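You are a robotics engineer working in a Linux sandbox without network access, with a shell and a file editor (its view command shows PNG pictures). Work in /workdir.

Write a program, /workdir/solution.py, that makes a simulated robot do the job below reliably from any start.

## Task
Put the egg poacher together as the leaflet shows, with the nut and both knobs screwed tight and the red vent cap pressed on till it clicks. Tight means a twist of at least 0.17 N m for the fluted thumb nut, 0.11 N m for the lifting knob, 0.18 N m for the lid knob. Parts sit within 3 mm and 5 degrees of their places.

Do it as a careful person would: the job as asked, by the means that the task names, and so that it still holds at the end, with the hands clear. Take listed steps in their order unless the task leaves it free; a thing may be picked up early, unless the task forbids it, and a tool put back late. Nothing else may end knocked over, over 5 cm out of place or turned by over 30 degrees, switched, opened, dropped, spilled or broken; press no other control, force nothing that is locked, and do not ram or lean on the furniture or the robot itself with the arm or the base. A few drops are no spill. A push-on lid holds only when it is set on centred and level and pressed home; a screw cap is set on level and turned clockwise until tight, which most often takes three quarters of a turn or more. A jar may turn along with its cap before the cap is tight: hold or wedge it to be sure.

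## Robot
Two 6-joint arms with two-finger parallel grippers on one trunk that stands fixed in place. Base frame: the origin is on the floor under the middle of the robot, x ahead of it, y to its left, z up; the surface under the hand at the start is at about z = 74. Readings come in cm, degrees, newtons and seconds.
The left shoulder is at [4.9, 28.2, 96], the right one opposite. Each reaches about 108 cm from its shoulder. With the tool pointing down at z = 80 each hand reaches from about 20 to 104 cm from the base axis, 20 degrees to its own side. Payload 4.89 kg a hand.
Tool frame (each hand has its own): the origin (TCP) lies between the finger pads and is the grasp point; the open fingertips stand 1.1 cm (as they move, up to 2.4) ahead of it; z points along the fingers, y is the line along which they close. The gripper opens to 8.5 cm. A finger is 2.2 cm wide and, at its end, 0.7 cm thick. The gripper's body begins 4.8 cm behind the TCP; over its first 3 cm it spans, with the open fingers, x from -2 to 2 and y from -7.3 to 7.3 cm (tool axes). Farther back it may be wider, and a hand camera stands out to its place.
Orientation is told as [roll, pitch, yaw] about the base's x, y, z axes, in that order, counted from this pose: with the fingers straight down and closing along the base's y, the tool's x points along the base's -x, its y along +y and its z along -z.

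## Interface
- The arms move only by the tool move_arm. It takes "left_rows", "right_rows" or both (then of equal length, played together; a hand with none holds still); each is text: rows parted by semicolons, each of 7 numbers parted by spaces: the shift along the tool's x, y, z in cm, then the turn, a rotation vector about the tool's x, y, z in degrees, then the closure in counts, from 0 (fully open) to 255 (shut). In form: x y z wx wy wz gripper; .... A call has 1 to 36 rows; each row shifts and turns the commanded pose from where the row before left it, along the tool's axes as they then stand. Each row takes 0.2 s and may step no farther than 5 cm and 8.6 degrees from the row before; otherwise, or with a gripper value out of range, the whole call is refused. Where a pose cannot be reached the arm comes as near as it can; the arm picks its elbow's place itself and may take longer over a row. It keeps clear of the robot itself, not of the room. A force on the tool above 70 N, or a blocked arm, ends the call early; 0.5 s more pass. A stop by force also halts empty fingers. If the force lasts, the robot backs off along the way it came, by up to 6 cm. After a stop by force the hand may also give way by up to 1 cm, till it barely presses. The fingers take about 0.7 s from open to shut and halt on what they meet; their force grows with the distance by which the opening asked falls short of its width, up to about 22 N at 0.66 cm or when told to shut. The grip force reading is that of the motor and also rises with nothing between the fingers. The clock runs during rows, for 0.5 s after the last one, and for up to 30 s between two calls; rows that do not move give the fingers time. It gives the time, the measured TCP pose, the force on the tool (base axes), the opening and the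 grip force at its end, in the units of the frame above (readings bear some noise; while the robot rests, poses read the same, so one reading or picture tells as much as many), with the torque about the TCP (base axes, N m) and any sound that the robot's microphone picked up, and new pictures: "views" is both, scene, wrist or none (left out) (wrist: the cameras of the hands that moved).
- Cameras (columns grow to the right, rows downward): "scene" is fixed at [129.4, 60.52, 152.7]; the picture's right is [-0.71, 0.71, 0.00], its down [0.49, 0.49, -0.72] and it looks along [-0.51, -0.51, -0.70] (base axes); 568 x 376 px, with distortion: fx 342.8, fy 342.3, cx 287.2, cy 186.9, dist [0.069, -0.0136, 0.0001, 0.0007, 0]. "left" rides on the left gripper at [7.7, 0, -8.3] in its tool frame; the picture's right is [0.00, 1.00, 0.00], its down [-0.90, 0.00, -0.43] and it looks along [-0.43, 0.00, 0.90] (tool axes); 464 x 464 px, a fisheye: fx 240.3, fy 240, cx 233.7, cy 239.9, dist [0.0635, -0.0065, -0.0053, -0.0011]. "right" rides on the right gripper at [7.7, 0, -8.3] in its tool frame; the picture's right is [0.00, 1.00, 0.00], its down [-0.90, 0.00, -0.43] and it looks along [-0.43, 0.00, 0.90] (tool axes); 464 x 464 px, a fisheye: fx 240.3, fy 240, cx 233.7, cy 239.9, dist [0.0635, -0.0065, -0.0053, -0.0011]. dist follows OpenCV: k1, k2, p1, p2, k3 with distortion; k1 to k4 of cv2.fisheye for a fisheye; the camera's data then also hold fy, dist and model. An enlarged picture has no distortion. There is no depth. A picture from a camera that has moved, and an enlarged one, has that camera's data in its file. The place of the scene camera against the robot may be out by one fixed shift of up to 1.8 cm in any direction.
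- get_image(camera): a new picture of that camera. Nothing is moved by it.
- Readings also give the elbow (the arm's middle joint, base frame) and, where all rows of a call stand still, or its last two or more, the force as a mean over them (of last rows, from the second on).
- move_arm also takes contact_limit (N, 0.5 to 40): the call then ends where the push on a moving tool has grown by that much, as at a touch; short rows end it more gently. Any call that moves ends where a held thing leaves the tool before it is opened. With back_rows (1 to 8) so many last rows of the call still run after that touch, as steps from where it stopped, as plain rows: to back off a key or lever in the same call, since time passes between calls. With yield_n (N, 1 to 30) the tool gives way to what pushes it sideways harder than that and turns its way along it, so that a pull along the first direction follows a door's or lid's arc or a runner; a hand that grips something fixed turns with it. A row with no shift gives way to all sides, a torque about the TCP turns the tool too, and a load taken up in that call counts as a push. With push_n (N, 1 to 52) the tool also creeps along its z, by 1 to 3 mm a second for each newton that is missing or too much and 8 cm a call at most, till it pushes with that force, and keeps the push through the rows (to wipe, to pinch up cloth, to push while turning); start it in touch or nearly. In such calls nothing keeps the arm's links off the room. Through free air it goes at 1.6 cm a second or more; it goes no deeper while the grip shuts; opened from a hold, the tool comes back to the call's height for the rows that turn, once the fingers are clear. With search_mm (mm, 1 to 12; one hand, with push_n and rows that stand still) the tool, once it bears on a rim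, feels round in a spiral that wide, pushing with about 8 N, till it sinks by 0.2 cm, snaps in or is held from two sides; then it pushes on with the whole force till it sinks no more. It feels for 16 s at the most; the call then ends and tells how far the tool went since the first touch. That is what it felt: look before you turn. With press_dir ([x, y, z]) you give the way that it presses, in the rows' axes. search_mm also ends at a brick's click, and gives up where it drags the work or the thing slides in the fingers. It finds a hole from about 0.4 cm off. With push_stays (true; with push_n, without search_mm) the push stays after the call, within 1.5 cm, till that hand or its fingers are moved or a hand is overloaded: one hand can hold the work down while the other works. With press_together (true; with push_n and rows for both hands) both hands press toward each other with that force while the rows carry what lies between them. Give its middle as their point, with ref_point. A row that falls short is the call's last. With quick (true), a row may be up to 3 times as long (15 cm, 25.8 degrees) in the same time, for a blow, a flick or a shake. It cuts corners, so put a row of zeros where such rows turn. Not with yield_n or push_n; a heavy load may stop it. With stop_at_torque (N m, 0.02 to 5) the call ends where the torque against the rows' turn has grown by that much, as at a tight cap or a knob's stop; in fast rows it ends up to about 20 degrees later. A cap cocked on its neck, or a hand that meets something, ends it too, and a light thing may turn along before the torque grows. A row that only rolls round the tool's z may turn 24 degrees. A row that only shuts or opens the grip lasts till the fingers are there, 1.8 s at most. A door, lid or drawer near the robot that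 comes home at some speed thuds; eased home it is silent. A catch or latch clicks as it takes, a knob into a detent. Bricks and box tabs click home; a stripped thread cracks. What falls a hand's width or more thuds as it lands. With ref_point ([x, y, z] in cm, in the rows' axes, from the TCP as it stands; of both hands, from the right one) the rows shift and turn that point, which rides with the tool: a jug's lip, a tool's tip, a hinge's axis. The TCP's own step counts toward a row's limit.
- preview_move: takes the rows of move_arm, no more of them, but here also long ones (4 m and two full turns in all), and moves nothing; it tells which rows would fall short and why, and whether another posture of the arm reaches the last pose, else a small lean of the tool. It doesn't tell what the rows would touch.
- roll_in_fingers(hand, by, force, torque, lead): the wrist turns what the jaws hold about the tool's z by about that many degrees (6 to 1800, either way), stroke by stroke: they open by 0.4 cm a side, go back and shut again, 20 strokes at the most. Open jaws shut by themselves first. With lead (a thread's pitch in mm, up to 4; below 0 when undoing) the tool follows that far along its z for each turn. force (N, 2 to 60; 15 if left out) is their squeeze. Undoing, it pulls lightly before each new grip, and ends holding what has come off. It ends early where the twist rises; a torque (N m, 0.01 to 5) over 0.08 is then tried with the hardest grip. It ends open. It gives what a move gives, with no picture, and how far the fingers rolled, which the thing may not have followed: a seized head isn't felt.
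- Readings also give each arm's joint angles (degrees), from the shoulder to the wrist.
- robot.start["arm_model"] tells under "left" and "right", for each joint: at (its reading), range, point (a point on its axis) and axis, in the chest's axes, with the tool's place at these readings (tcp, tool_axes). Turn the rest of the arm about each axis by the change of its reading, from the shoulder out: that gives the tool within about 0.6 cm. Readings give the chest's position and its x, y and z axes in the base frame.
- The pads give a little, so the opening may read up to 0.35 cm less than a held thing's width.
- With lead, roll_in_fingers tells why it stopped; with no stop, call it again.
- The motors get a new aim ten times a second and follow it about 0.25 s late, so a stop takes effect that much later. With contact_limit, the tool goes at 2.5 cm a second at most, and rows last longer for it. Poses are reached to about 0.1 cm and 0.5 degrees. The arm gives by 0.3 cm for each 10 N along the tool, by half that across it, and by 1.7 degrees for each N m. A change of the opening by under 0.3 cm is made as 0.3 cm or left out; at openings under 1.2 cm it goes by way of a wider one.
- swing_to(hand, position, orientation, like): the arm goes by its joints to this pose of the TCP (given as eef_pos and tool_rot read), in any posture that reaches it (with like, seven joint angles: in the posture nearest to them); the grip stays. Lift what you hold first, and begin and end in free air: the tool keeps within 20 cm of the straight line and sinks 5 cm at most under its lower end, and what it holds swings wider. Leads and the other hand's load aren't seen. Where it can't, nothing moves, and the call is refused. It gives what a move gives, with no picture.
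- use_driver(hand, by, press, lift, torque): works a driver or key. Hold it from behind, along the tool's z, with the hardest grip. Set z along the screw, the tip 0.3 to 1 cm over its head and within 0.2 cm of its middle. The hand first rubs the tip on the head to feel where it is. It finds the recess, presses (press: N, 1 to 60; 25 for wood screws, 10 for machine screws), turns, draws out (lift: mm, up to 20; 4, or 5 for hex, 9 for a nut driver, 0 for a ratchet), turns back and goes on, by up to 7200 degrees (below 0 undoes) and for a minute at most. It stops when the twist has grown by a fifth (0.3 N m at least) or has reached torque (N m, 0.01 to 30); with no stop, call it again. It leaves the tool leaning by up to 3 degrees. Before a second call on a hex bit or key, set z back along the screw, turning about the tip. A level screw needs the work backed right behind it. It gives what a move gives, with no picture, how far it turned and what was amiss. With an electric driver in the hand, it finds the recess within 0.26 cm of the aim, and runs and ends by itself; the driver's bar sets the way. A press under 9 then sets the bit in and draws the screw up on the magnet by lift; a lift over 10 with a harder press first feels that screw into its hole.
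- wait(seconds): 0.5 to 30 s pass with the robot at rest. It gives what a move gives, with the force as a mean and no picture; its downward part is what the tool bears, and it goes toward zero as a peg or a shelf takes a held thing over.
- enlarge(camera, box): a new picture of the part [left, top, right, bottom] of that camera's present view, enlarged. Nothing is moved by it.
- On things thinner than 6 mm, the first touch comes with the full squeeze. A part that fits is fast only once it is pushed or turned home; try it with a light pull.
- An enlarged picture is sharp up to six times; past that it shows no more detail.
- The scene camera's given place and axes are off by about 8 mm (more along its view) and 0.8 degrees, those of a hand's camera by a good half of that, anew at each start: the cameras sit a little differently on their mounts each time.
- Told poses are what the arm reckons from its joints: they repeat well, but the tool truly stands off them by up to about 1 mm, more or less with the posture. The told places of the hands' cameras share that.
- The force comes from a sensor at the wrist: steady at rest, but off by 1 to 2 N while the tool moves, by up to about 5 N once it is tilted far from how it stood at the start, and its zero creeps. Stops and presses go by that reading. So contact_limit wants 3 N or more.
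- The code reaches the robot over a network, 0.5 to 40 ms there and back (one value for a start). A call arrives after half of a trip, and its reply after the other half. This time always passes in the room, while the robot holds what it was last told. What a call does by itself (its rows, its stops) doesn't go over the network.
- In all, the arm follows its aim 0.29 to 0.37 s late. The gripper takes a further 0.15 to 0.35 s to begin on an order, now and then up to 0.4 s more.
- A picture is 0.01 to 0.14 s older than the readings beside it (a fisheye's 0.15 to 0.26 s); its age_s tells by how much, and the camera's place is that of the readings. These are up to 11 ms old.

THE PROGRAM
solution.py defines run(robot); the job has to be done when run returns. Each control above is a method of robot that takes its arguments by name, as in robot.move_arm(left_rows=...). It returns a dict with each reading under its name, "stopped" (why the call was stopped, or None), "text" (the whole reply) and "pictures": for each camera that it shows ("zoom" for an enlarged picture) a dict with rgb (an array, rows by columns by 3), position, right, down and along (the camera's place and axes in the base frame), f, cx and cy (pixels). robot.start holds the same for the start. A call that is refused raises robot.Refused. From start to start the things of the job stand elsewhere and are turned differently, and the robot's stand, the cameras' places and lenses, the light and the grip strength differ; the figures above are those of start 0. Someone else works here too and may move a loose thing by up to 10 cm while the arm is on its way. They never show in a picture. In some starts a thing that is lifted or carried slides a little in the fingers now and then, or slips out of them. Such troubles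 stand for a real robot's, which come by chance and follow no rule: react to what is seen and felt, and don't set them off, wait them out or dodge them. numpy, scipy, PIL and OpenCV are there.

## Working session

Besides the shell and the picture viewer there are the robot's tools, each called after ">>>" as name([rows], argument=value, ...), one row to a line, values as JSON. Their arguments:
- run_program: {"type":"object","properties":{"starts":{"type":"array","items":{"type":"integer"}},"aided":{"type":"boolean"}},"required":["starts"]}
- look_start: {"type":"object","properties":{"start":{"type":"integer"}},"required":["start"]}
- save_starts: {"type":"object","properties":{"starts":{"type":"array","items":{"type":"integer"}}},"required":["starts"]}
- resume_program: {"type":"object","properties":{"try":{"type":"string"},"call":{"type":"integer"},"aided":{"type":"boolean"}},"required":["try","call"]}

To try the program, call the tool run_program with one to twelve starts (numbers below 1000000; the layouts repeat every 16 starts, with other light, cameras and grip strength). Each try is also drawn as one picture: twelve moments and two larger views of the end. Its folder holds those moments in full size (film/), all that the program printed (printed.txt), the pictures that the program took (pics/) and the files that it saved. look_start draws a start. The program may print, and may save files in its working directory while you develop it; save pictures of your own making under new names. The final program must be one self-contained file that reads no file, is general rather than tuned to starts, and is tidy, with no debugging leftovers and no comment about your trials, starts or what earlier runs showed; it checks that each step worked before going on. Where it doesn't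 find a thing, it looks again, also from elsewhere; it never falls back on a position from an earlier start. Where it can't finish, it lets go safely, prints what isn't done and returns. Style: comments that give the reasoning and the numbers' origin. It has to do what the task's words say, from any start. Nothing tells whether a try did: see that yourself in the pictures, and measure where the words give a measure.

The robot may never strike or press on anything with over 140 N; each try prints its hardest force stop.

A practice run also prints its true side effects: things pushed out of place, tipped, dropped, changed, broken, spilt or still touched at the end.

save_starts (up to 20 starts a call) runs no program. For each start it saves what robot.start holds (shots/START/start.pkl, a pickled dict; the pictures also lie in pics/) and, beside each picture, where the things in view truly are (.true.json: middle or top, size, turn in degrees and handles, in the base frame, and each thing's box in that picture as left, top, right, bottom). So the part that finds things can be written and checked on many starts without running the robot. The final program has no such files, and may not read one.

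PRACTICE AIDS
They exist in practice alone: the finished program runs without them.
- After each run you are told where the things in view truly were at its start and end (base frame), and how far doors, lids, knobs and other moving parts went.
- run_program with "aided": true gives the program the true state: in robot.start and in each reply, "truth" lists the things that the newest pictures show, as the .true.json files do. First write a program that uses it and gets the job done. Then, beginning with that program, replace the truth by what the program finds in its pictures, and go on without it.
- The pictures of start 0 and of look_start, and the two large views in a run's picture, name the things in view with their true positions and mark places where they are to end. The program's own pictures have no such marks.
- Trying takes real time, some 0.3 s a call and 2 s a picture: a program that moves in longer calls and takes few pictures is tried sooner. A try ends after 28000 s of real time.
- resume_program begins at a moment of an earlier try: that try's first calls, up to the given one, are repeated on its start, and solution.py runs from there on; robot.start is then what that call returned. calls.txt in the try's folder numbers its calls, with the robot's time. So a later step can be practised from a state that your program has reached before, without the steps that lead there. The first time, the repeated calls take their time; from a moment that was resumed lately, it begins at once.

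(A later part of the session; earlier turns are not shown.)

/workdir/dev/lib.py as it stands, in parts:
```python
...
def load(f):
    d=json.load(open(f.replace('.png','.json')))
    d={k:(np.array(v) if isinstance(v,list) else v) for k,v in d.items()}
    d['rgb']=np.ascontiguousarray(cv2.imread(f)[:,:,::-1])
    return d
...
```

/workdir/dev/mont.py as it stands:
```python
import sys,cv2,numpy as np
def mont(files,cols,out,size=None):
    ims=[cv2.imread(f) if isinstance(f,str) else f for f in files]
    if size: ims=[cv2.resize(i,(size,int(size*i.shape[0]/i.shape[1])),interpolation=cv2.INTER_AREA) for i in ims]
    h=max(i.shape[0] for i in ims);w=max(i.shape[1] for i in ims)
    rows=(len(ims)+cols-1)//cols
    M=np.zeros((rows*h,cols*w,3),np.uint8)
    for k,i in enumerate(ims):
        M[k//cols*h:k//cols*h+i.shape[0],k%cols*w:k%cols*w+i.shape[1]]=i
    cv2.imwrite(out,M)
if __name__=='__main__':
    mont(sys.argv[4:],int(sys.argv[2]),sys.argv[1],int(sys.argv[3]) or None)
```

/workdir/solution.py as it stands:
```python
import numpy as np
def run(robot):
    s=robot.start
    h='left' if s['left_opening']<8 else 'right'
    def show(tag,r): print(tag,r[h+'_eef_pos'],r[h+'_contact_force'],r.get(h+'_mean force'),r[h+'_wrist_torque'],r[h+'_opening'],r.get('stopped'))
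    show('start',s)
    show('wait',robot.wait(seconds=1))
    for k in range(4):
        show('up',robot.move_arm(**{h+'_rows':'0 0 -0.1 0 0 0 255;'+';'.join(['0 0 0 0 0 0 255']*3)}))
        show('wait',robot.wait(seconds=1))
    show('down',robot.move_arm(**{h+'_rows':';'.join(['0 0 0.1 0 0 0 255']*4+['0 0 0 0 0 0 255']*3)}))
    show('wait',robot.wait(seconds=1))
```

```bash
cd /workdir; cp final_046.py solution.py; python3 - <<'E'
import json,glob,os
P='runs/046_start113/pics'
L=sorted(glob.glob(P+'/*_zoom.json'),key=lambda f:int(os.path.basename(f).split('_')[0]))
print(len(L)); d=json.load(open(L[0])); print(d.keys())
for f in L:
    d=json.load(open(f));n=int(os.path.basename(f).split('_')[0])
    if n>204 and d['position'][2]<96.5: print(n,d['position'],d['along'],d['f'])
E
tail -3 runs/046_start113/calls.txt
```

```text
1333
dict_keys(['position', 'right', 'down', 'along', 'f', 'cx', 'cy', 'age_s'])
227 [50.68, 19.14, 89.18] [0.757, -0.0706, -0.6495] 950.5
230 [65.31, 1.64, 89.25] [0.0683, 0.7579, -0.6488] 950.5
232 [59.86, 32.3, 89.29] [0.3176, -0.6887, -0.6518] 941.5
234 [52.72, 17.55, 89.04] [0.7243, 0.2406, -0.6461] 932.7
237 [57.47, 10.74, 89.01] [0.5066, 0.5646, -0.6516] 932.7
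239 [56.01, 33.35, 89.06] [0.5697, -0.5029, -0.6501] 934.7
241 [53.04, 20.38, 89.37] [0.6451, -0.3989, -0.6518] 940.5
243 [52.62, 4.34, 89.34] [0.6682, 0.3598, -0.6512] 960.6
246 [59.0, 26.14, 89.27] [0.3643, -0.6656, -0.6513] 940.5
258 [59.43, 7.29, 89.21] [0.4224, 0.6312, -0.6505] 932.7
260 [61.08, 35.08, 89.26] [0.336, -0.6781, -0.6537] 942.5
262 [54.78, 29.67, 89.21] [0.6299, -0.4223, -0.6518] 943.5
265 [61.53, -4.07, 96.18] [0.7394, 0.1733, -0.6506] 931.8
267 [72.58, -15.8, 96.12] [0.2215, 0.7311, -0.6453] 968.9
269 [81.66, 15.17, 96.12] [-0.2126, -0.7294, -0.6503] 969.9
276 [51.71, 34.1, 89.09] [-0.5167, -0.5536, -0.6531] 934.7
278 [36.0, 37.73, 89.09] [0.2245, -0.7229, -0.6534] 925.0
280 [36.0, 37.73, 89.09] [0.2243, -0.723, -0.6533] 925.0
282 [65.89, 26.55, 89.31] [-0.1433, 0.7465, -0.6498] 959.6
286 [67.92, 57.61, 89.28] [-0.2446, -0.7191, -0.6504] 959.6
288 [47.55, 47.41, 89.37] [0.7178, -0.2446, -0.6519] 933.7
295 [55.02, 13.5, 89.22] [0.6158, 0.4428, -0.6517] 932.7
297 [61.41, 8.18, 89.11] [0.3142, 0.694, -0.6478] 941.5
300 [58.58, 36.01, 89.12] [0.4456, -0.6155, -0.65] 944.5
302 [58.09, 25.31, 89.46] [0.3024, 0.6995, -0.6475] 941.5
304 [74.08, 27.23, 89.42] [-0.4538, 0.6113, -0.6484] 960.6
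306 [54.82, 53.01, 89.44] [0.4505, -0.6105, -0.6514] 959.6
309 [57.47, 27.15, 89.28] [0.2547, 0.7178, -0.6479] 958.6
311 [73.36, 30.15, 89.29] [-0.4962, 0.5759, -0.6498] 940.5
313 [52.26, 54.42, 89.25] [0.4974, -0.573, -0.6514] 934.7
325 [75.78, 41.03, 89.28] [-0.3475, -0.6733, -0.6526] 949.5
327 [52.37, 25.71, 89.27] [0.759, 0.0421, -0.6496] 933.7
329 [54.91, 17.84, 89.27] [0.6395, 0.4153, -0.6469] 925.0
331 [78.22, 50.28, 89.37] [0.181, 0.7381, -0.65] 941.5
333 [93.62, 54.77, 89.43] [-0.5452, 0.5316, -0.6482] 941.5
336 [70.27, 76.96, 89.44] [0.5489, -0.5239, -0.6514] 969.9
341 [56.51, 36.23, 89.23] [0.4813, -0.5859, -0.652] 941.5
343 [61.06, 8.79, 89.26] [0.2683, 0.7091, -0.652] 951.5
345 [64.04, 39.78, 89.16] [0.1208, -0.751, -0.6492] 940.5
352 [30.07, 35.03, 89.06] [-0.4362, -0.6205, -0.6517] 924.1
354 [11.77, 8.63, 89.04] [0.4355, 0.6246, -0.6483] 932.7
356 [19.43, 5.82, 89.09] [0.0688, 0.7572, -0.6495] 933.7
358 [39.16, 55.78, 89.11] [-0.5098, 0.5639, -0.6497] 935.6
361 [44.16, 71.18, 88.98] [-0.7432, -0.1613, -0.6494] 932.7
363 [13.09, 72.45, 89.01] [0.7272, -0.2272, -0.6477] 968.9
369 [64.33, 24.83, 89.39] [-0.0701, 0.7603, -0.6459] 960.6
373 [69.36, 55.5, 89.41] [-0.3156, -0.6879, -0.6536] 960.6
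375 [48.19, 47.58, 89.45] [0.6895, -0.3189, -0.6503] 932.7
377 [64.08, 43.94, 91.8] [-0.2102, -0.1345, -0.9683] 919.4
385 [44.39, 40.97, 89.44] [0.7598, 0.0384, -0.649] 968.9
387 [69.28, 28.37, 89.46] [-0.4139, 0.6365, -0.6508] 934.7
391 [59.57, 57.88, 89.47] [0.0415, -0.756, -0.6533] 932.7
393 [46.66, 41.08, 89.14] [0.7578, 0.053, -0.6504] 924.1
395 [71.7, 28.85, 89.11] [-0.4228, 0.633, -0.6485] 968.9
398 [69.73, 56.64, 89.05] [-0.3343, -0.6831, -0.6493] 925.0
401 [52.99, 19.08, 89.15] [0.6956, -0.3071, -0.6494] 944.5
403 [54.73, 3.06, 89.16] [0.613, 0.4515, -0.6484] 941.5
405 [52.9, 19.09, 89.14] [0.6951, -0.3064, -0.6503] 943.5
412 [58.94, 26.83, 89.15] [0.1821, 0.7397, -0.6478] 979.4
414 [74.44, 31.43, 89.12] [-0.5515, 0.5245, -0.6487] 924.1
416 [51.12, 53.6, 89.19] [0.5472, -0.5256, -0.6515] 943.5
419 [54.4, 28.6, 89.09] [0.5932, -0.4761, -0.6492] 950.5
421 [64.53, 2.67, 89.08] [0.123, 0.7532, -0.6463] 950.5
423 [61.12, 33.5, 89.03] [0.2732, -0.7088, -0.6503] 941.5
425 [51.96, 24.49, 89.05] [0.7553, 0.0891, -0.6493] 940.5
427 [61.59, 11.61, 89.11] [0.3022, 0.6979, -0.6493] 958.6
429 [74.18, 41.33, 89.09] [-0.2997, -0.6965, -0.652] 960.6
438 [33.09, 39.02, 89.53] [-0.0839, -0.7508, -0.6552] 950.5
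442 [21.87, 10.07, 89.55] [0.4525, 0.6088, -0.6517] 969.9
444 [21.94, 10.01, 89.53] [0.4469, 0.6128, -0.6517] 969.9
448 [32.39, 46.94, 91.86] [-0.2281, -0.5583, -0.7977] 959.6
455 [61.36, 44.7, 91.01] [0.2318, -0.7252, -0.6484] 931.8
457 [55.54, 17.39, 91.11] [0.5097, 0.5642, -0.6495] 952.5
459 [63.01, 13.67, 90.97] [0.1645, 0.7441, -0.6475] 942.5
467 [58.14, 25.54, 89.12] [0.3081, 0.6955, -0.6491] 949.5
469 [74.18, 27.41, 89.12] [-0.4504, 0.613, -0.6491] 960.6
471 [55.01, 53.29, 89.13] [0.4525, -0.6103, -0.6502] 969.9
473 [54.94, 13.56, 89.22] [0.6197, 0.4392, -0.6505] 932.7
475 [61.41, 8.26, 89.23] [0.3175, 0.6917, -0.6487] 932.7
477 [58.59, 35.97, 89.25] [0.4443, -0.6141, -0.6523] 943.5
479 [51.59, 11.28, 89.27] [0.7151, 0.2639, -0.6473] 952.5
481 [56.42, 4.47, 89.26] [0.49, 0.5821, -0.6489] 950.5
484 [61.14, 31.97, 89.28] [0.2606, -0.7116, -0.6525] 949.5
491 [69.56, 25.29, 89.12] [-0.3171, 0.692, -0.6485] 941.5
494 [64.08, 55.94, 89.08] [-0.0654, -0.7578, -0.6492] 968.9
496 [46.67, 41.25, 89.12] [0.7574, -0.0672, -0.6495] 932.7
498 [69.5, 24.47, 89.14] [-0.3437, 0.6827, -0.6449] 952.5
502 [63.07, 55.0, 89.15] [-0.0483, -0.7591, -0.6492] 968.9
504 [46.06, 39.7, 89.21] [0.7588, -0.0411, -0.65] 940.5
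506 [64.04, 31.64, 89.41] [0.258, 0.7196, -0.6447] 968.9
508 [64.15, 31.74, 89.46] [0.2538, 0.7158, -0.6505] 968.9
510 [57.18, 36.42, 89.43] [0.5797, 0.4958, -0.6467] 952.5
518 [75.81, 41.46, 89.36] [-0.3618, -0.6649, -0.6534] 949.5
520 [52.15, 26.72, 89.29] [0.759, 0.0216, -0.6507] 950.5
522 [60.59, 13.03, 89.24] [0.3658, 0.6703, -0.6457] 951.5
525 [77.73, 50.26, 89.43] [0.1516, 0.7451, -0.6496] 951.5
527 [92.97, 55.37, 89.41] [-0.5706, 0.5034, -0.6489] 942.5
529 [68.74, 76.66, 89.42] [0.571, -0.5005, -0.6508] 961.6
538 [34.85, 39.28, 89.56] [-0.1476, -0.7427, -0.6532] 959.6
541 [21.13, 11.4, 89.63] [0.5034, 0.567, -0.652] 934.7
543 [21.13, 11.4, 89.63] [0.5035, 0.5669, -0.652] 934.7
547 [33.95, 38.12, 89.06] [-0.1608, -0.7408, -0.6522] 978.4
550 [19.78, 10.37, 89.09] [0.513, 0.5648, -0.6462] 951.5
552 [27.17, 6.58, 89.15] [0.1666, 0.7433, -0.6479] 978.4
555 [31.77, 27.24, 91.98] [-0.5541, -0.2437, -0.796] 949.5
557 [10.46, 9.03, 88.89] [0.4531, 0.6098, -0.6502] 933.7
559 [18.32, 5.95, 88.92] [0.083, 0.7564, -0.6489] 933.7
565 [64.18, 26.3, 89.13] [-0.0643, 0.7588, -0.6481] 968.9
569 [69.54, 56.88, 89.16] [-0.3222, -0.684, -0.6545] 958.6
571 [48.08, 49.12, 89.16] [0.6899, -0.3216, -0.6486] 943.5
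573 [58.87, 35.82, 89.07] [-0.398, 0.6492, -0.6482] 943.5
575 [34.29, 49.16, 89.08] [0.7591, 0.0161, -0.6507] 940.5
577 [34.29, 49.16, 89.08] [0.7591, 0.0161, -0.6507] 940.5
585 [59.79, 72.39, 88.83] [-0.2054, 0.7365, -0.6445] 989.1
587 [70.98, 84.0, 88.91] [-0.7357, 0.1869, -0.651] 967.8
589 [39.76, 91.84, 88.97] [0.7348, -0.1895, -0.6512] 944.5
592 [60.5, 71.27, 89.02] [-0.1871, 0.7397, -0.6464] 989.1
594 [71.96, 82.5, 89.01] [-0.7287, 0.212, -0.6512] 967.8
596 [40.92, 91.25, 89.03] [0.7305, -0.2039, -0.6518] 943.5
602 [79.69, 32.18, 89.21] [-0.3413, 0.6794, -0.6495] 951.5
604 [79.69, 32.18, 89.21] [-0.3412, 0.6794, -0.6496] 951.5
606 [71.48, 30.49, 89.21] [0.0447, 0.7595, -0.649] 943.5
608 [92.56, 58.27, 89.4] [0.6758, 0.3462, -0.6507] 940.5
610 [92.56, 58.26, 89.4] [0.6758, 0.3463, -0.6506] 940.5
612 [90.79, 66.48, 89.35] [0.7597, -0.0385, -0.6491] 941.5
621 [40.77, 34.8, 89.33] [0.2515, -0.7185, -0.6485] 960.6
623 [40.77, 34.79, 89.33] [0.2516, -0.7183, -0.6486] 960.6
625 [49.04, 35.38, 89.4] [-0.1406, -0.7443, -0.6529] 950.5
627 [40.75, 35.52, 89.56] [0.2522, -0.7145, -0.6526] 943.5
629 [40.71, 35.48, 89.56] [0.2521, -0.7146, -0.6526] 942.5
631 [40.71, 35.48, 89.56] [0.252, -0.7146, -0.6526] 942.5
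634 [49.33, 85.0, 89.07] [0.3453, 0.681, -0.6457] 943.5
636 [72.68, 100.35, 89.0] [-0.7576, -0.0389, -0.6515] 949.5
639 [47.73, 112.84, 88.92] [0.4181, -0.6354, -0.6492] 950.5
645 [59.07, 1.66, 89.26] [0.3528, 0.6765, -0.6465] 955.5
647 [59.08, 1.53, 89.07] [0.3529, 0.6763, -0.6466] 954.5
650 [57.91, 29.43, 89.15] [0.402, -0.6408, -0.654] 954.5
657 [76.66, -20.96, 89.04] [-0.5008, 0.5716, -0.65] 945.5
660 [62.65, 6.88, 88.98] [0.1538, -0.7455, -0.6485] 982.7
662 [53.82, -19.65, 88.93] [0.5726, 0.5055, -0.6455] 946.5
676 [68.77, -62.93, 88.92] [-0.244, -0.7185, -0.6514] 1001.2
679 [47.84, -81.45, 88.88] [0.7447, 0.1528, -0.6496] 946.5
681 [58.43, -93.52, 88.94] [0.2449, 0.7219, -0.6472] 1001.2
683 [78.99, -61.96, 89.19] [0.1195, -0.7468, -0.6543] 1011.3
685 [69.07, -88.05, 89.1] [0.5923, 0.4809, -0.6466] 981.5
687 [75.82, -92.85, 89.12] [0.2696, 0.7131, -0.6472] 963.7
689 [81.53, -54.39, 89.1] [0.3136, -0.6888, -0.6537] 1011.3
691 [78.94, -82.16, 89.04] [0.442, 0.6196, -0.6486] 953.5
693 [89.7, -52.93, 88.97] [-0.07, -0.758, -0.6485] 962.6
700 [48.27, -64.82, 89.04] [-0.0577, -0.7575, -0.6503] 1012.5
702 [32.44, -87.97, 89.05] [0.6855, 0.3277, -0.6501] 981.5
706 [63.04, -82.16, 89.02] [-0.7573, 0.0589, -0.6505] 937.6
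708 [57.11, -67.49, 89.42] [0.2423, -0.7176, -0.653] 954.5
710 [51.62, -94.85, 89.39] [0.5041, 0.5704, -0.6485] 962.6
713 [77.59, -77.62, 89.36] [-0.7228, -0.2392, -0.6483] 953.5
715 [59.08, -66.61, 88.75] [0.3056, -0.6948, -0.6511] 991.3
717 [56.09, -94.38, 88.79] [0.4502, 0.6125, -0.6497] 973.1
720 [80.36, -74.79, 88.81] [-0.6965, -0.3039, -0.65] 954.5
725 [49.81, -58.65, 89.54] [0.3186, -0.6871, -0.6531] 953.5
727 [47.45, -86.41, 89.54] [0.4369, 0.6206, -0.6512] 972.0
730 [71.4, -66.4, 89.48] [-0.6892, -0.3198, -0.6502] 974.1
735 [71.87, -43.83, 88.99] [0.347, -0.6759, -0.6502] 1001.2
737 [70.4, -71.71, 89.02] [0.4181, 0.6364, -0.6483] 954.5
740 [93.58, -50.94, 89.01] [-0.6761, -0.3459, -0.6506] 981.5
750 [62.34, -61.04, 89.25] [0.3577, 0.6711, -0.6494] 935.6
752 [70.46, -62.87, 89.31] [-0.0292, 0.7614, -0.6476] 945.5
754 [55.42, -39.22, 89.36] [0.674, -0.3503, -0.6503] 973.1
756 [67.04, -73.82, 89.39] [0.1563, -0.7407, -0.6533] 982.7
758 [58.52, -100.35, 89.26] [0.5653, 0.5127, -0.6462] 973.1
761 [82.42, -78.79, 89.32] [-0.5664, -0.5083, -0.6488] 955.5
763 [61.77, -73.11, 89.39] [-0.0947, -0.7558, -0.6479] 973.1
765 [44.94, -95.3, 89.45] [0.7005, 0.2894, -0.6522] 963.7
767 [74.6, -82.88, 89.44] [-0.7012, -0.2924, -0.6502] 955.5
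773 [87.41, -42.26, 89.04] [0.2813, -0.7043, -0.6518] 973.1
775 [83.45, -69.88, 89.01] [0.4752, 0.5972, -0.6461] 962.6
777 [95.68, -41.3, 89.13] [-0.1078, -0.7488, -0.654] 992.4
779 [75.59, -41.83, 89.42] [-0.3138, -0.6893, -0.653] 954.5
781 [52.98, -58.18, 89.33] [0.7577, 0.0769, -0.6481] 962.6
783 [70.64, -72.53, 89.46] [-0.0771, 0.7561, -0.6498] 1052.8
790 [29.75, -26.79, 88.99] [-0.5608, -0.5115, -0.6511] 973.1
792 [29.75, -26.79, 88.99] [-0.5608, -0.5116, -0.651] 973.1
795 [37.22, -72.74, 89.45] [0.1463, -0.747, -0.6484] 982.7
797 [28.26, -99.21, 89.41] [0.5705, 0.4999, -0.6516] 981.5
800 [56.15, -85.47, 89.32] [-0.7474, -0.1475, -0.6478] 955.5
809 [44.61, 41.15, 89.14] [0.7597, 0.0287, -0.6496] 968.9
811 [69.37, 28.18, 89.05] [-0.4048, 0.6454, -0.6477] 925.0
814 [60.04, 57.83, 89.07] [0.0322, -0.7608, -0.6481] 932.7
816 [49.04, 36.19, 89.18] [0.3262, -0.6857, -0.6506] 968.9
818 [42.72, 30.74, 89.11] [0.6254, -0.4314, -0.6502] 940.5
820 [57.23, 37.74, 89.2] [-0.0619, -0.7565, -0.6511] 952.5
822 [46.61, 41.11, 89.28] [0.7571, 0.052, -0.6512] 932.7
825 [71.71, 28.88, 89.19] [-0.4222, 0.6361, -0.6458] 959.6
828 [69.83, 56.72, 89.23] [-0.3395, -0.6787, -0.6512] 934.7
836 [59.01, 26.9, 89.22] [0.1803, 0.7374, -0.651] 968.9
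838 [74.43, 31.47, 89.19] [-0.5485, 0.5272, -0.6491] 932.7
840 [51.09, 53.63, 89.14] [0.5496, -0.5262, -0.6488] 941.5
842 [58.43, 23.96, 89.15] [0.1108, 0.7532, -0.6484] 951.5
844 [63.14, 55.87, 89.14] [-0.1156, -0.7507, -0.6504] 950.5
846 [48.13, 49.93, 89.2] [0.5942, -0.4699, -0.6528] 941.5
848 [54.51, 28.86, 89.36] [0.5778, -0.4902, -0.6525] 950.5
850 [63.86, 2.57, 89.33] [0.1406, 0.7471, -0.6498] 951.5
852 [61.33, 33.6, 89.23] [0.254, -0.717, -0.6491] 940.5
861 [42.72, 38.3, 89.44] [-0.4374, -0.6172, -0.654] 949.5
865 [24.2, 11.97, 89.36] [0.4431, 0.6212, -0.6463] 961.6
867 [24.2, 11.97, 89.37] [0.4431, 0.6211, -0.6464] 961.6
870 [61.24, 45.13, 91.37] [0.2332, -0.722, -0.6514] 940.5
872 [55.51, 17.83, 91.38] [0.5111, 0.565, -0.6478] 943.5
874 [62.92, 14.07, 91.43] [0.161, 0.7434, -0.6491] 941.5
876 [70.06, 43.94, 89.31] [-0.1518, -0.7426, -0.6522] 931.8
878 [56.2, 16.16, 89.38] [0.5064, 0.5627, -0.6534] 943.5
880 [63.63, 12.35, 89.29] [0.158, 0.7443, -0.649] 933.7
888 [58.16, 25.46, 89.31] [0.3001, 0.6992, -0.6489] 941.5
890 [74.09, 27.25, 89.25] [-0.4539, 0.612, -0.6476] 960.6
892 [54.95, 53.18, 89.31] [0.4494, -0.6106, -0.6521] 968.9
895 [57.51, 27.1, 89.59] [0.2549, 0.7139, -0.6522] 958.6
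897 [73.36, 30.02, 89.53] [-0.4936, 0.5795, -0.6485] 940.5
899 [52.35, 54.43, 89.51] [0.4947, -0.5735, -0.6529] 933.7
901 [51.88, 11.3, 89.03] [0.7059, 0.2844, -0.6487] 951.5
903 [56.93, 4.63, 89.17] [0.4665, 0.5999, -0.6501] 951.5
905 [60.64, 32.32, 89.06] [0.2891, -0.7038, -0.6489] 941.5
911 [69.41, 25.47, 89.23] [-0.316, 0.6932, -0.6476] 961.6
914 [64.02, 56.1, 89.18] [-0.0684, -0.7558, -0.6512] 959.6
916 [46.54, 41.52, 89.18] [0.7567, -0.0718, -0.6498] 931.8
923 [75.94, 41.51, 89.36] [-0.3751, -0.6616, -0.6493] 932.7
925 [51.95, 27.28, 89.26] [0.7607, 0.0063, -0.649] 950.5
927 [60.17, 13.42, 89.29] [0.3746, 0.6634, -0.6477] 933.7
929 [77.95, 50.25, 89.51] [0.1743, 0.7408, -0.6488] 951.5
931 [93.35, 55.05, 89.55] [-0.5519, 0.5204, -0.6516] 941.5
933 [69.67, 76.92, 89.49] [0.5594, -0.5168, -0.6481] 969.9
936 [90.99, 55.13, 89.05] [0.5618, 0.5153, -0.6472] 942.5
938 [90.98, 55.14, 89.06] [0.5617, 0.5151, -0.6474] 943.5
940 [87.46, 70.82, 89.17] [0.7216, -0.2261, -0.6542] 960.6
945 [53.88, 40.37, 93.24] [0.5376, -0.5355, -0.6512] 942.5
947 [61.25, 13.45, 93.12] [0.1946, 0.7378, -0.6464] 940.5
949 [69.5, 44.64, 93.19] [-0.1974, -0.7316, -0.6526] 932.7
956 [26.85, 22.09, 89.66] [0.2114, -0.7295, -0.6504] 968.9
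958 [15.95, 2.09, 89.66] [0.7318, 0.2106, -0.6482] 979.4
960 [27.58, -9.05, 89.66] [0.1837, 0.7381, -0.6493] 968.9
963 [26.48, 19.2, 89.22] [0.2332, -0.7214, -0.652] 968.9
965 [16.2, -0.98, 89.22] [0.7233, 0.2295, -0.6512] 969.9
967 [28.05, -11.84, 89.06] [0.1654, 0.7455, -0.6457] 968.9
974 [64.09, 26.29, 89.04] [-0.0626, 0.7624, -0.644] 960.6
978 [69.6, 57.0, 89.11] [-0.3269, -0.6859, -0.6502] 950.5
980 [48.15, 49.26, 89.07] [0.6875, -0.324, -0.65] 943.5
982 [59.49, 35.31, 89.32] [-0.3862, 0.658, -0.6466] 943.5
984 [59.49, 35.31, 89.33] [-0.386, 0.658, -0.6466] 943.5
986 [37.35, 41.01, 89.25] [0.6614, 0.3835, -0.6446] 940.5
994 [60.12, 70.86, 89.09] [-0.1952, 0.7371, -0.647] 988.0
996 [71.63, 82.26, 89.01] [-0.7345, 0.1987, -0.6488] 977.3
998 [40.26, 90.43, 88.96] [0.7357, -0.1911, -0.6498] 943.5
1000 [60.06, 72.08, 89.2] [-0.1879, 0.7356, -0.6509] 960.6
1002 [71.58, 83.44, 89.23] [-0.7302, 0.2042, -0.652] 958.6
1004 [40.5, 91.91, 89.23] [0.7312, -0.2043, -0.6508] 934.7
1011 [79.6, 32.08, 89.17] [-0.347, 0.6771, -0.6489] 950.5
1013 [79.6, 32.08, 89.17] [-0.347, 0.6771, -0.6489] 950.5
1015 [71.49, 30.25, 89.21] [0.0389, 0.7607, -0.6479] 942.5
< truncated lines 259-574 >
...93.88] [0.1563, -0.7405, -0.6537] 944.5
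1984 [53.83, -19.71, 93.82] [0.5654, 0.5109, -0.6475] 981.5
1986 [78.89, -21.87, 94.9] [-0.4792, 0.5916, -0.6483] 981.5
1988 [66.06, 6.52, 94.89] [0.122, -0.7467, -0.6539] 944.5
1990 [56.24, -19.62, 94.9] [0.589, 0.4828, -0.648] 972.0
1997 [78.74, -61.41, 89.36] [0.1166, -0.7503, -0.6508] 1011.3
1999 [68.72, -87.49, 89.3] [0.593, 0.4794, -0.6471] 944.5
2001 [75.59, -92.4, 89.31] [0.2702, 0.711, -0.6492] 946.5
2003 [82.74, -57.59, 89.08] [0.319, -0.6899, -0.6498] 1001.2
2005 [80.19, -85.44, 89.02] [0.4427, 0.6218, -0.646] 953.5
2007 [91.08, -56.26, 89.01] [-0.0747, -0.7569, -0.6493] 963.7
2009 [81.39, -54.47, 88.96] [0.3201, -0.6867, -0.6527] 1011.3
2011 [78.97, -82.29, 88.97] [0.4376, 0.6219, -0.6495] 954.5
2013 [89.64, -52.98, 88.92] [-0.0682, -0.7589, -0.6476] 962.6
2021 [42.2, -32.12, 89.2] [-0.3787, 0.6587, -0.6502] 963.7
2024 [25.99, -4.16, 89.12] [0.3829, -0.6578, -0.6486] 953.5
2026 [20.07, -10.08, 89.13] [0.6608, -0.3784, -0.6481] 945.5
2029 [42.4, -32.56, 89.87] [-0.377, 0.6618, -0.648] 963.7
2032 [26.26, -4.54, 89.89] [0.3786, -0.658, -0.651] 970.9
2034 [20.49, -10.51, 89.76] [0.6599, -0.3784, -0.6491] 936.6
2037 [48.2, -64.94, 88.99] [-0.0571, -0.7587, -0.649] 992.4
2039 [32.53, -88.04, 89.02] [0.6835, 0.3293, -0.6514] 991.3
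2042 [63.05, -82.25, 89.02] [-0.757, 0.0599, -0.6507] 937.6
2048 [38.06, -57.77, 89.07] [0.0372, -0.7596, -0.6494] 1011.3
2050 [25.33, -82.69, 89.07] [0.6382, 0.412, -0.6503] 982.7
2053 [54.95, -73.13, 89.07] [-0.7589, -0.0334, -0.6504] 936.6
2055 [49.88, -58.35, 89.58] [0.3203, -0.689, -0.6502] 955.5
2057 [47.47, -86.19, 89.61] [0.4366, 0.6244, -0.6476] 973.1
2059 [71.35, -66.13, 89.56] [-0.6914, -0.32, -0.6478] 963.7
2064 [71.98, -44.27, 89.14] [0.3452, -0.6795, -0.6473] 1002.3
2066 [70.5, -72.19, 89.15] [0.4177, 0.6392, -0.6457] 954.5
2070 [93.67, -51.31, 89.16] [-0.6766, -0.3465, -0.6497] 981.5
2075 [52.25, 9.57, 89.16] [0.7473, 0.1569, -0.6456] 973.1
2077 [52.7, 17.87, 89.16] [0.724, -0.2337, -0.649] 972.0
2079 [52.7, 17.87, 89.17] [0.724, -0.2335, -0.6491] 972.0
2091 [60.35, 8.05, 88.95] [0.355, 0.6744, -0.6475] 954.5
2093 [60.35, 8.06, 88.95] [0.3549, 0.6742, -0.6477] 954.5
2095 [53.64, 29.86, 88.9] [0.6714, -0.354, -0.6511] 946.5
2097 [58.81, 4.94, 89.09] [0.4338, 0.6237, -0.6503] 945.5
2099 [58.8, 4.95, 89.09] [0.4338, 0.6236, -0.6504] 945.5
2101 [54.74, 27.34, 89.04] [0.6273, -0.4289, -0.65] 946.5
2103 [51.12, 8.95, 88.78] [0.7491, 0.1334, -0.6489] 972.0
2105 [51.13, 8.95, 88.78] [0.7491, 0.1333, -0.6489] 972.0
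2107 [56.51, 24.07, 88.81] [0.4954, -0.5737, -0.6523] 954.5
2118 [66.01, -5.8, 96.14] [0.0571, 0.7609, -0.6463] 1002.3
2120 [80.51, 1.33, 96.12] [-0.6271, 0.4302, -0.6494] 981.5
2122 [53.86, 19.42, 96.06] [0.626, -0.4286, -0.6515] 946.5
2124 [66.48, 0.73, 93.54] [0.051, 0.7576, -0.6508] 992.4
2126 [74.65, 2.32, 93.52] [-0.3333, 0.6852, -0.6476] 973.1
2128 [54.06, 25.73, 93.5] [0.6308, -0.4203, -0.6522] 946.5
2130 [58.85, 6.19, 89.28] [0.436, 0.6246, -0.648] 946.5
2132 [58.85, 6.19, 89.28] [0.436, 0.6244, -0.6481] 946.5
2134 [54.84, 28.59, 89.25] [0.6238, -0.4326, -0.651] 946.5
2140 [59.0, 28.87, 89.0] [0.3434, 0.6767, -0.6513] 954.5
2142 [59.08, 28.93, 89.0] [0.3433, 0.6765, -0.6515] 954.5
2146 [57.42, 56.74, 88.96] [0.4181, -0.6334, -0.6511] 934.7
2148 [51.06, 26.55, 88.84] [0.7591, 0.0375, -0.6499] 933.7
2150 [59.72, 12.96, 88.76] [0.3498, 0.6765, -0.6481] 923.1
2152 [74.57, 41.69, 88.96] [-0.3502, -0.6724, -0.6522] 933.7
2160 [52.65, 11.43, 89.23] [0.7582, 0.0002, -0.6521] 934.7
2162 [52.42, 11.4, 89.22] [0.7582, 0.0, -0.652] 942.5
2164 [52.41, 11.35, 89.21] [0.7605, 0.0016, -0.6493] 942.5
2167 [55.24, 4.11, 86.6] [0.6573, 0.3817, -0.6498] 1013.6
2193 [55.0, 0.7, 91.31] [0.6098, 0.4515, -0.6515] 955.5
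2195 [77.47, -2.76, 91.28] [-0.4477, 0.614, -0.6501] 945.5
2197 [54.97, 0.75, 91.24] [0.6168, 0.4488, -0.6466] 945.5
2200 [61.66, 3.72, 94.59] [0.7166, 0.2564, -0.6487] 962.6
2202 [82.29, -5.98, 94.71] [-0.2563, 0.7163, -0.649] 954.5
2204 [64.42, 19.58, 94.57] [0.5822, -0.4895, -0.6492] 945.5
2217 [55.71, -2.11, 89.25] [-0.2347, -0.7219, -0.651] 955.5
2219 [45.63, -32.77, 89.14] [0.2416, 0.7237, -0.6464] 972.0
2221 [54.03, -33.22, 89.25] [-0.1547, 0.7434, -0.6507] 992.4
2225 [62.03, 11.89, 96.45] [0.0689, -0.7575, -0.6491] 946.5
2227 [47.49, -5.64, 96.46] [0.7573, 0.0698, -0.6494] 972.0
2236 [40.05, 37.33, 89.51] [-0.2564, -0.715, -0.6505] 934.7
2238 [26.33, 31.93, 92.6] [0.3955, -0.4631, -0.7932] 932.7
2242 [39.76, 37.25, 89.15] [-0.2557, -0.7178, -0.6476] 943.5
2244 [39.75, 37.25, 89.15] [-0.2557, -0.7178, -0.6476] 943.5
2247 [22.18, 11.68, 89.13] [0.5803, 0.4895, -0.651] 958.6
2262 [56.97, 24.2, 89.42] [0.2783, 0.7059, -0.6513] 949.5
2264 [72.9, 26.66, 89.35] [-0.472, 0.597, -0.6486] 960.6
2266 [52.68, 51.73, 89.35] [0.4764, -0.591, -0.6509] 959.6
2268 [57.49, 27.25, 89.25] [0.2567, 0.7172, -0.6478] 958.6
2270 [73.44, 30.29, 89.25] [-0.4964, 0.5765, -0.6491] 940.5
2272 [52.33, 54.65, 89.25] [0.4966, -0.5752, -0.6501] 934.7
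2274 [57.53, 27.25, 89.05] [0.2575, 0.7169, -0.6478] 949.5
2276 [73.44, 30.19, 89.05] [-0.4959, 0.5798, -0.6465] 931.8
2278 [52.41, 54.62, 89.09] [0.4936, -0.5794, -0.6485] 934.7
2285 [69.9, 25.12, 89.27] [-0.2997, 0.702, -0.6461] 960.6
2288 [65.32, 55.91, 89.2] [-0.0858, -0.7533, -0.652] 951.5
2290 [47.55, 41.77, 89.2] [0.757, -0.0918, -0.647] 930.8
2292 [69.23, 24.21, 90.22] [-0.3472, 0.6778, -0.6482] 933.7
2294 [62.51, 54.52, 90.35] [-0.0348, -0.7568, -0.6528] 941.5
2296 [45.79, 39.15, 90.29] [0.7581, -0.0341, -0.6513] 940.5
2298 [72.89, 15.52, 88.87] [-0.437, 0.6198, -0.6518] 967.8
2300 [72.81, 15.7, 88.91] [-0.4367, 0.6197, -0.6521] 968.9
2302 [72.87, 15.68, 88.82] [-0.4407, 0.6239, -0.6454] 967.8
2310 [73.27, 29.82, 88.92] [-0.1677, -0.7403, -0.651] 960.6
2312 [64.92, 29.43, 88.99] [0.223, -0.7231, -0.6538] 958.6
2314 [80.65, 25.92, 88.88] [-0.5175, -0.5577, -0.6489] 934.7
2317 [70.76, 15.45, 92.39] [-0.0579, -0.0446, -0.9973] 960.6
2321 [68.75, 13.76, 88.07] [-0.0614, -0.0461, -0.997] 682.4
2324 [66.13, 25.26, 83.13] [0.7287, -0.5389, -0.4227] 682.4
2341 [63.13, 20.53, 89.42] [0.7332, -0.1968, -0.6508] 960.6
2343 [82.99, 0.9, 89.33] [-0.1979, 0.7375, -0.6457] 930.8
2346 [90.04, 27.84, 89.29] [-0.5387, -0.539, -0.6475] 961.6
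2348 [70.93, 15.28, 90.44] [0.429, 0.0492, -0.902] 920.4
2353 [70.89, 15.17, 85.51] [0.4221, 0.0543, -0.9049] 630.3
2356 [57.64, 15.05, 95.14] [0.4271, -0.0041, -0.9042] 628.6
2357 [57.65, 15.05, 95.14] [0.4271, -0.0041, -0.9042] 301.9
2358 [57.65, 15.05, 95.14] [0.4271, -0.004, -0.9042] 892.1
2359 [57.65, 15.05, 95.14] [0.4271, -0.004, -0.9042] 923.1
2365 [57.77, 15.09, 95.22] [0.4317, -0.0022, -0.902] 634.3
2366 [57.77, 15.09, 95.22] [0.4317, -0.0022, -0.902] 302.2
2367 [57.77, 15.09, 95.22] [0.4317, -0.0022, -0.902] 892.9
2368 [57.77, 15.09, 95.22] [0.4316, -0.0022, -0.9021] 927.9
2374 [57.79, 15.01, 95.28] [0.4258, -0.004, -0.9048] 629.4
2375 [57.79, 15.01, 95.28] [0.4258, -0.004, -0.9048] 304.3
2376 [57.79, 15.01, 95.28] [0.4258, -0.004, -0.9048] 892.9
2377 [57.79, 15.01, 95.28] [0.4258, -0.004, -0.9048] 926.9
2383 [57.88, 15.11, 95.17] [0.4254, -0.0077, -0.9049] 628.6
2384 [57.88, 15.11, 95.17] [0.4254, -0.0077, -0.905] 301.2
2385 [57.88, 15.11, 95.17] [0.4254, -0.0077, -0.905] 885.1
2386 [57.88, 15.11, 95.17] [0.4255, -0.0077, -0.9049] 918.5
2392 [57.75, 15.11, 95.14] [0.4316, -0.0023, -0.902] 634.3
2393 [57.75, 15.11, 95.14] [0.4316, -0.0023, -0.902] 301.2
2394 [57.75, 15.11, 95.14] [0.4316, -0.0023, -0.902] 884.2
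2395 [57.75, 15.11, 95.14] [0.4316, -0.0024, -0.902] 918.5
2401 [57.79, 15.02, 95.19] [0.4241, 0.0022, -0.9057] 628.6
2402 [57.79, 15.02, 95.19] [0.4241, 0.0022, -0.9057] 301.2
2403 [57.79, 15.02, 95.19] [0.4241, 0.0022, -0.9056] 884.2
2404 [57.79, 15.02, 95.19] [0.4242, 0.0022, -0.9056] 917.5
2410 [67.86, 19.01, 90.38] [0.4263, -0.003, -0.9046] 629.4
2426 [59.68, 23.38, 89.12] [0.7263, -0.2234, -0.65] 940.5
2428 [78.79, 2.93, 89.07] [-0.1662, 0.7431, -0.6482] 968.9
2431 [86.95, 29.61, 88.99] [-0.5595, -0.5147, -0.6497] 942.5
2433 [67.48, 18.98, 90.5] [0.4309, -0.0013, -0.9025] 919.4
2437 [67.46, 18.96, 85.49] [0.4299, 0.0027, -0.9029] 630.3
2440 [57.77, 14.92, 95.18] [0.4269, 0.0008, -0.9044] 633.9
2442 [69.07, 18.87, 91.43] [0.3434, 0.0043, -0.9392] 648.0
2458 [60.12, 23.18, 89.12] [0.7353, -0.1946, -0.6492] 942.5
2460 [80.0, 3.55, 89.13] [-0.1986, 0.7341, -0.6495] 930.8
2463 [86.99, 30.53, 89.17] [-0.537, -0.536, -0.6514] 950.5
2465 [67.87, 19.16, 90.43] [0.4303, -0.0105, -0.9026] 918.5
2469 [67.9, 18.96, 85.44] [0.4274, 0.001, -0.9041] 630.3
2472 [57.83, 14.99, 95.09] [0.4271, 0.0006, -0.9042] 628.6
2473 [57.83, 14.99, 95.09] [0.4271, 0.0006, -0.9042] 300.3
2474 [57.83, 14.99, 95.09] [0.4271, 0.0006, -0.9042] 885.1
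2475 [57.84, 14.99, 95.09] [0.4271, 0.0007, -0.9042] 917.5
2481 [57.8, 14.93, 95.15] [0.4299, 0.0065, -0.9028] 629.4
2482 [57.8, 14.93, 95.15] [0.4299, 0.0065, -0.9028] 301.3
2483 [57.8, 14.93, 95.15] [0.4299, 0.0065, -0.9028] 884.2
2484 [57.8, 14.93, 95.14] [0.4299, 0.0065, -0.9029] 917.5
2490 [57.87, 15.03, 95.11] [0.4242, -0.0025, -0.9056] 628.6
2491 [57.87, 15.03, 95.11] [0.4243, -0.0025, -0.9056] 300.3
2492 [57.87, 15.03, 95.11] [0.4243, -0.0025, -0.9056] 883.3
2493 [57.86, 15.03, 95.1] [0.4243, -0.0025, -0.9056] 917.5
2499 [57.81, 15.1, 95.19] [0.4306, -0.0003, -0.9025] 629.4
2500 [57.81, 15.09, 95.19] [0.4306, -0.0003, -0.9025] 303.2
2501 [57.81, 15.09, 95.19] [0.4306, -0.0003, -0.9025] 892.9
2502 [57.81, 15.09, 95.19] [0.4306, -0.0003, -0.9025] 926.0
2508 [57.87, 15.04, 95.03] [0.4279, 0.0001, -0.9039] 628.6
2509 [57.87, 15.04, 95.03] [0.4279, 0.0001, -0.9039] 300.3
2510 [57.87, 15.04, 95.03] [0.4279, 0.0001, -0.9039] 884.2
2511 [57.87, 15.04, 95.03] [0.4278, 0.0, -0.9039] 917.5
2518 [57.86, 15.03, 95.11] [0.4276, -0.0001, -0.904] 629.4
2519 [57.86, 15.03, 95.11] [0.4276, -0.0001, -0.904] 300.3
2520 [57.86, 15.03, 95.11] [0.4276, -0.0001, -0.904] 884.2
2521 [57.86, 15.03, 95.11] [0.4276, -0.0001, -0.904] 917.5
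2527 [67.9, 18.86, 90.4] [0.4272, 0.0041, -0.9042] 628.6
2543 [60.25, 23.12, 89.21] [0.7382, -0.1893, -0.6476] 960.6
2545 [80.29, 3.68, 89.31] [-0.2045, 0.7312, -0.6509] 932.7
2548 [87.05, 30.72, 89.34] [-0.5274, -0.5401, -0.6558] 960.6
2550 [67.87, 19.02, 90.46] [0.4329, -0.0057, -0.9014] 919.4
2554 [67.89, 18.97, 85.52] [0.4326, -0.0021, -0.9016] 636.1
2557 [57.93, 15.04, 95.33] [0.4259, -0.0014, -0.9048] 636.1
2558 [57.93, 15.04, 95.33] [0.4259, -0.0014, -0.9048] 303.2
2559 [57.93, 15.04, 95.33] [0.4259, -0.0014, -0.9048] 893.8
2560 [57.94, 15.04, 95.32] [0.426, -0.0014, -0.9048] 927.9
2566 [57.85, 14.96, 95.16] [0.4371, 0.0016, -0.8995] 636.1
2567 [57.85, 14.96, 95.16] [0.4371, 0.0016, -0.8995] 305.1
2568 [57.85, 14.96, 95.16] [0.4371, 0.0016, -0.8995] 893.8
2569 [57.85, 14.96, 95.15] [0.437, 0.0016, -0.8995] 919.4
2575 [57.93, 15.19, 95.26] [0.4263, -0.0053, -0.9046] 636.1
2576 [57.93, 15.19, 95.26] [0.4263, -0.0053, -0.9046] 302.2
2577 [57.93, 15.19, 95.26] [0.4263, -0.0053, -0.9046] 893.8
2578 [57.93, 15.19, 95.26] [0.4263, -0.0053, -0.9046] 927.9
2584 [57.9, 15.09, 95.23] [0.4308, -0.0066, -0.9025] 636.1
2585 [57.9, 15.1, 95.23] [0.4308, -0.0071, -0.9025] 307.1
2586 [57.9, 15.1, 95.23] [0.4308, -0.0071, -0.9025] 893.8
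2588 [67.87, 18.96, 90.5] [0.4315, -0.0032, -0.9022] 636.1
2609 [60.17, 23.25, 89.35] [0.7343, -0.1918, -0.6512] 959.6
2611 [80.16, 3.6, 89.24] [-0.2027, 0.7365, -0.6454] 932.7
2614 [87.04, 30.66, 89.31] [-0.5339, -0.5426, -0.6485] 960.6
2616 [67.87, 19.26, 90.48] [0.4302, -0.0162, -0.9026] 918.5
2620 [67.84, 18.99, 85.51] [0.4306, -0.0021, -0.9025] 630.8
2623 [60.54, 17.06, 95.23] [0.4222, -0.0876, -0.9023] 630.8
2624 [60.54, 17.06, 95.23] [0.4222, -0.0876, -0.9023] 304.3
2625 [60.54, 17.06, 95.23] [0.4222, -0.0876, -0.9023] 893.8
2626 [60.55, 17.06, 95.23] [0.4223, -0.0875, -0.9023] 926.0
2632 [60.45, 17.31, 95.2] [0.4221, -0.0873, -0.9024] 635.2
2633 [60.45, 17.31, 95.2] [0.4221, -0.0873, -0.9023] 301.2
2634 [60.45, 17.31, 95.2] [0.4221, -0.0873, -0.9023] 892.9
2635 [60.45, 17.32, 95.2] [0.4221, -0.0873, -0.9023] 926.9
2655 [59.7, 20.1, 89.25] [0.7575, -0.0521, -0.6508] 951.5
2657 [82.94, 4.61, 89.24] [-0.3362, 0.6825, -0.6489] 932.7
2660 [84.71, 32.37, 89.28] [-0.4242, -0.6265, -0.6539] 960.6
2662 [68.65, 16.26, 89.95] [0.4108, 0.1376, -0.9013] 915.7
2666 [68.71, 16.3, 84.98] [0.4062, 0.1399, -0.9029] 625.5
2669 [83.36, 29.07, 87.89] [-0.3007, -0.6316, -0.7146] 621.6
2685 [63.13, 22.82, 88.98] [0.736, -0.1753, -0.6539] 925.0
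2687 [83.42, 3.67, 88.87] [-0.2184, 0.7309, -0.6466] 924.1
2690 [89.74, 30.78, 88.98] [-0.5197, -0.548, -0.6554] 941.5
2692 [71.61, 22.24, 90.52] [0.39, -0.1822, -0.9026] 919.4
2696 [71.67, 22.28, 85.46] [0.3879, -0.1854, -0.9029] 630.3
2699 [60.53, 17.36, 95.12] [0.4224, -0.0863, -0.9023] 630.3
2700 [60.53, 17.36, 95.12] [0.4224, -0.0863, -0.9023] 301.2
2701 [60.53, 17.37, 95.12] [0.4224, -0.0863, -0.9023] 884.2
2702 [60.53, 17.37, 95.12] [0.4224, -0.0863, -0.9023] 918.5
2724 [51.26, 12.56, 89.34] [0.678, 0.3408, -0.6513] 942.5
2726 [64.78, 3.72, 89.24] [0.0425, 0.7634, -0.6445] 941.5
2728 [58.34, 34.18, 89.26] [0.3429, -0.6795, -0.6486] 952.5
2730 [51.17, 21.59, 88.99] [0.7188, -0.2437, -0.6511] 934.7
2732 [54.32, 5.78, 89.0] [0.571, 0.5034, -0.6485] 933.7
2734 [55.79, 28.54, 88.99] [0.5001, -0.5695, -0.6523] 969.9
2736 [56.06, 24.02, 91.18] [0.255, 0.7191, -0.6464] 980.5
2738 [71.93, 27.04, 91.18] [-0.4954, 0.5789, -0.6476] 933.7
2740 [50.92, 51.41, 91.16] [0.495, -0.5785, -0.6484] 932.7
2751 [57.85, 1.9, 89.07] [0.3548, 0.6745, -0.6474] 950.5
2753 [56.64, 29.76, 89.04] [0.4033, -0.6407, -0.6532] 949.5
2755 [50.99, 23.63, 89.06] [0.6728, -0.3532, -0.6502] 959.6
2757 [65.76, 5.23, 88.97] [-0.0211, 0.7623, -0.6469] 951.5
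2759 [56.76, 35.01, 88.97] [0.3998, -0.6471, -0.6492] 968.9
2761 [51.11, 29.06, 88.97] [0.6697, -0.3635, -0.6476] 934.7
2763 [46.71, 4.2, 88.9] [0.3685, 0.6664, -0.6482] 960.6
2765 [46.14, 32.14, 88.87] [0.3913, -0.6519, -0.6496] 978.4
2767 [46.69, 4.18, 88.86] [0.3684, 0.6652, -0.6495] 960.6
2778 [68.43, 31.13, 88.93] [0.7476, -0.1413, -0.649] 934.7
2780 [89.6, 13.04, 88.94] [-0.2488, 0.7188, -0.6492] 979.4
2783 [94.65, 40.47, 88.95] [-0.4949, -0.5753, -0.6512] 969.9
2785 [92.4, 33.65, 89.09] [-0.4367, -0.2846, -0.8534] 917.5
2789 [92.05, 33.32, 84.02] [-0.4393, -0.2812, -0.8532] 619.0
2793 [77.53, 38.39, 88.44] [0.0666, -0.6618, -0.7467] 617.8
2808 [63.0, 30.14, 88.79] [0.7498, -0.0948, -0.6548] 933.7
2810 [85.21, 13.28, 88.7] [-0.2928, 0.7032, -0.6479] 923.1
2813 [88.82, 40.81, 88.78] [-0.4678, -0.598, -0.6508] 942.5
2815 [71.63, 30.91, 90.5] [0.398, -0.1632, -0.9028] 920.4
2819 [71.63, 30.96, 85.56] [0.3971, -0.1664, -0.9026] 637.0
2822 [60.66, 17.45, 95.26] [0.417, -0.0987, -0.9035] 637.0
2823 [60.65, 17.45, 95.27] [0.417, -0.0987, -0.9035] 306.5
2824 [60.65, 17.45, 95.27] [0.417, -0.0987, -0.9035] 893.8
2825 [60.66, 17.45, 95.27] [0.417, -0.0987, -0.9035] 927.9
2737 7514.3 s move_arm
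2738 7516.6 s move_arm
2739 7522.5 s move_arm
```

```bash
cd /workdir; P=runs/046_start113/pics; python3 dev/mont.py pics/m.png 6 300 $(for n in 227 230 232 2160 2167 2317 2321 2324 2341 2348 2353 2356 2357 2359 2365 2368 2404 2440 2472 2475 2623 2626 2699 2702; do echo $P/${n}_zoom.png; done)
```

```text
(no output)
```

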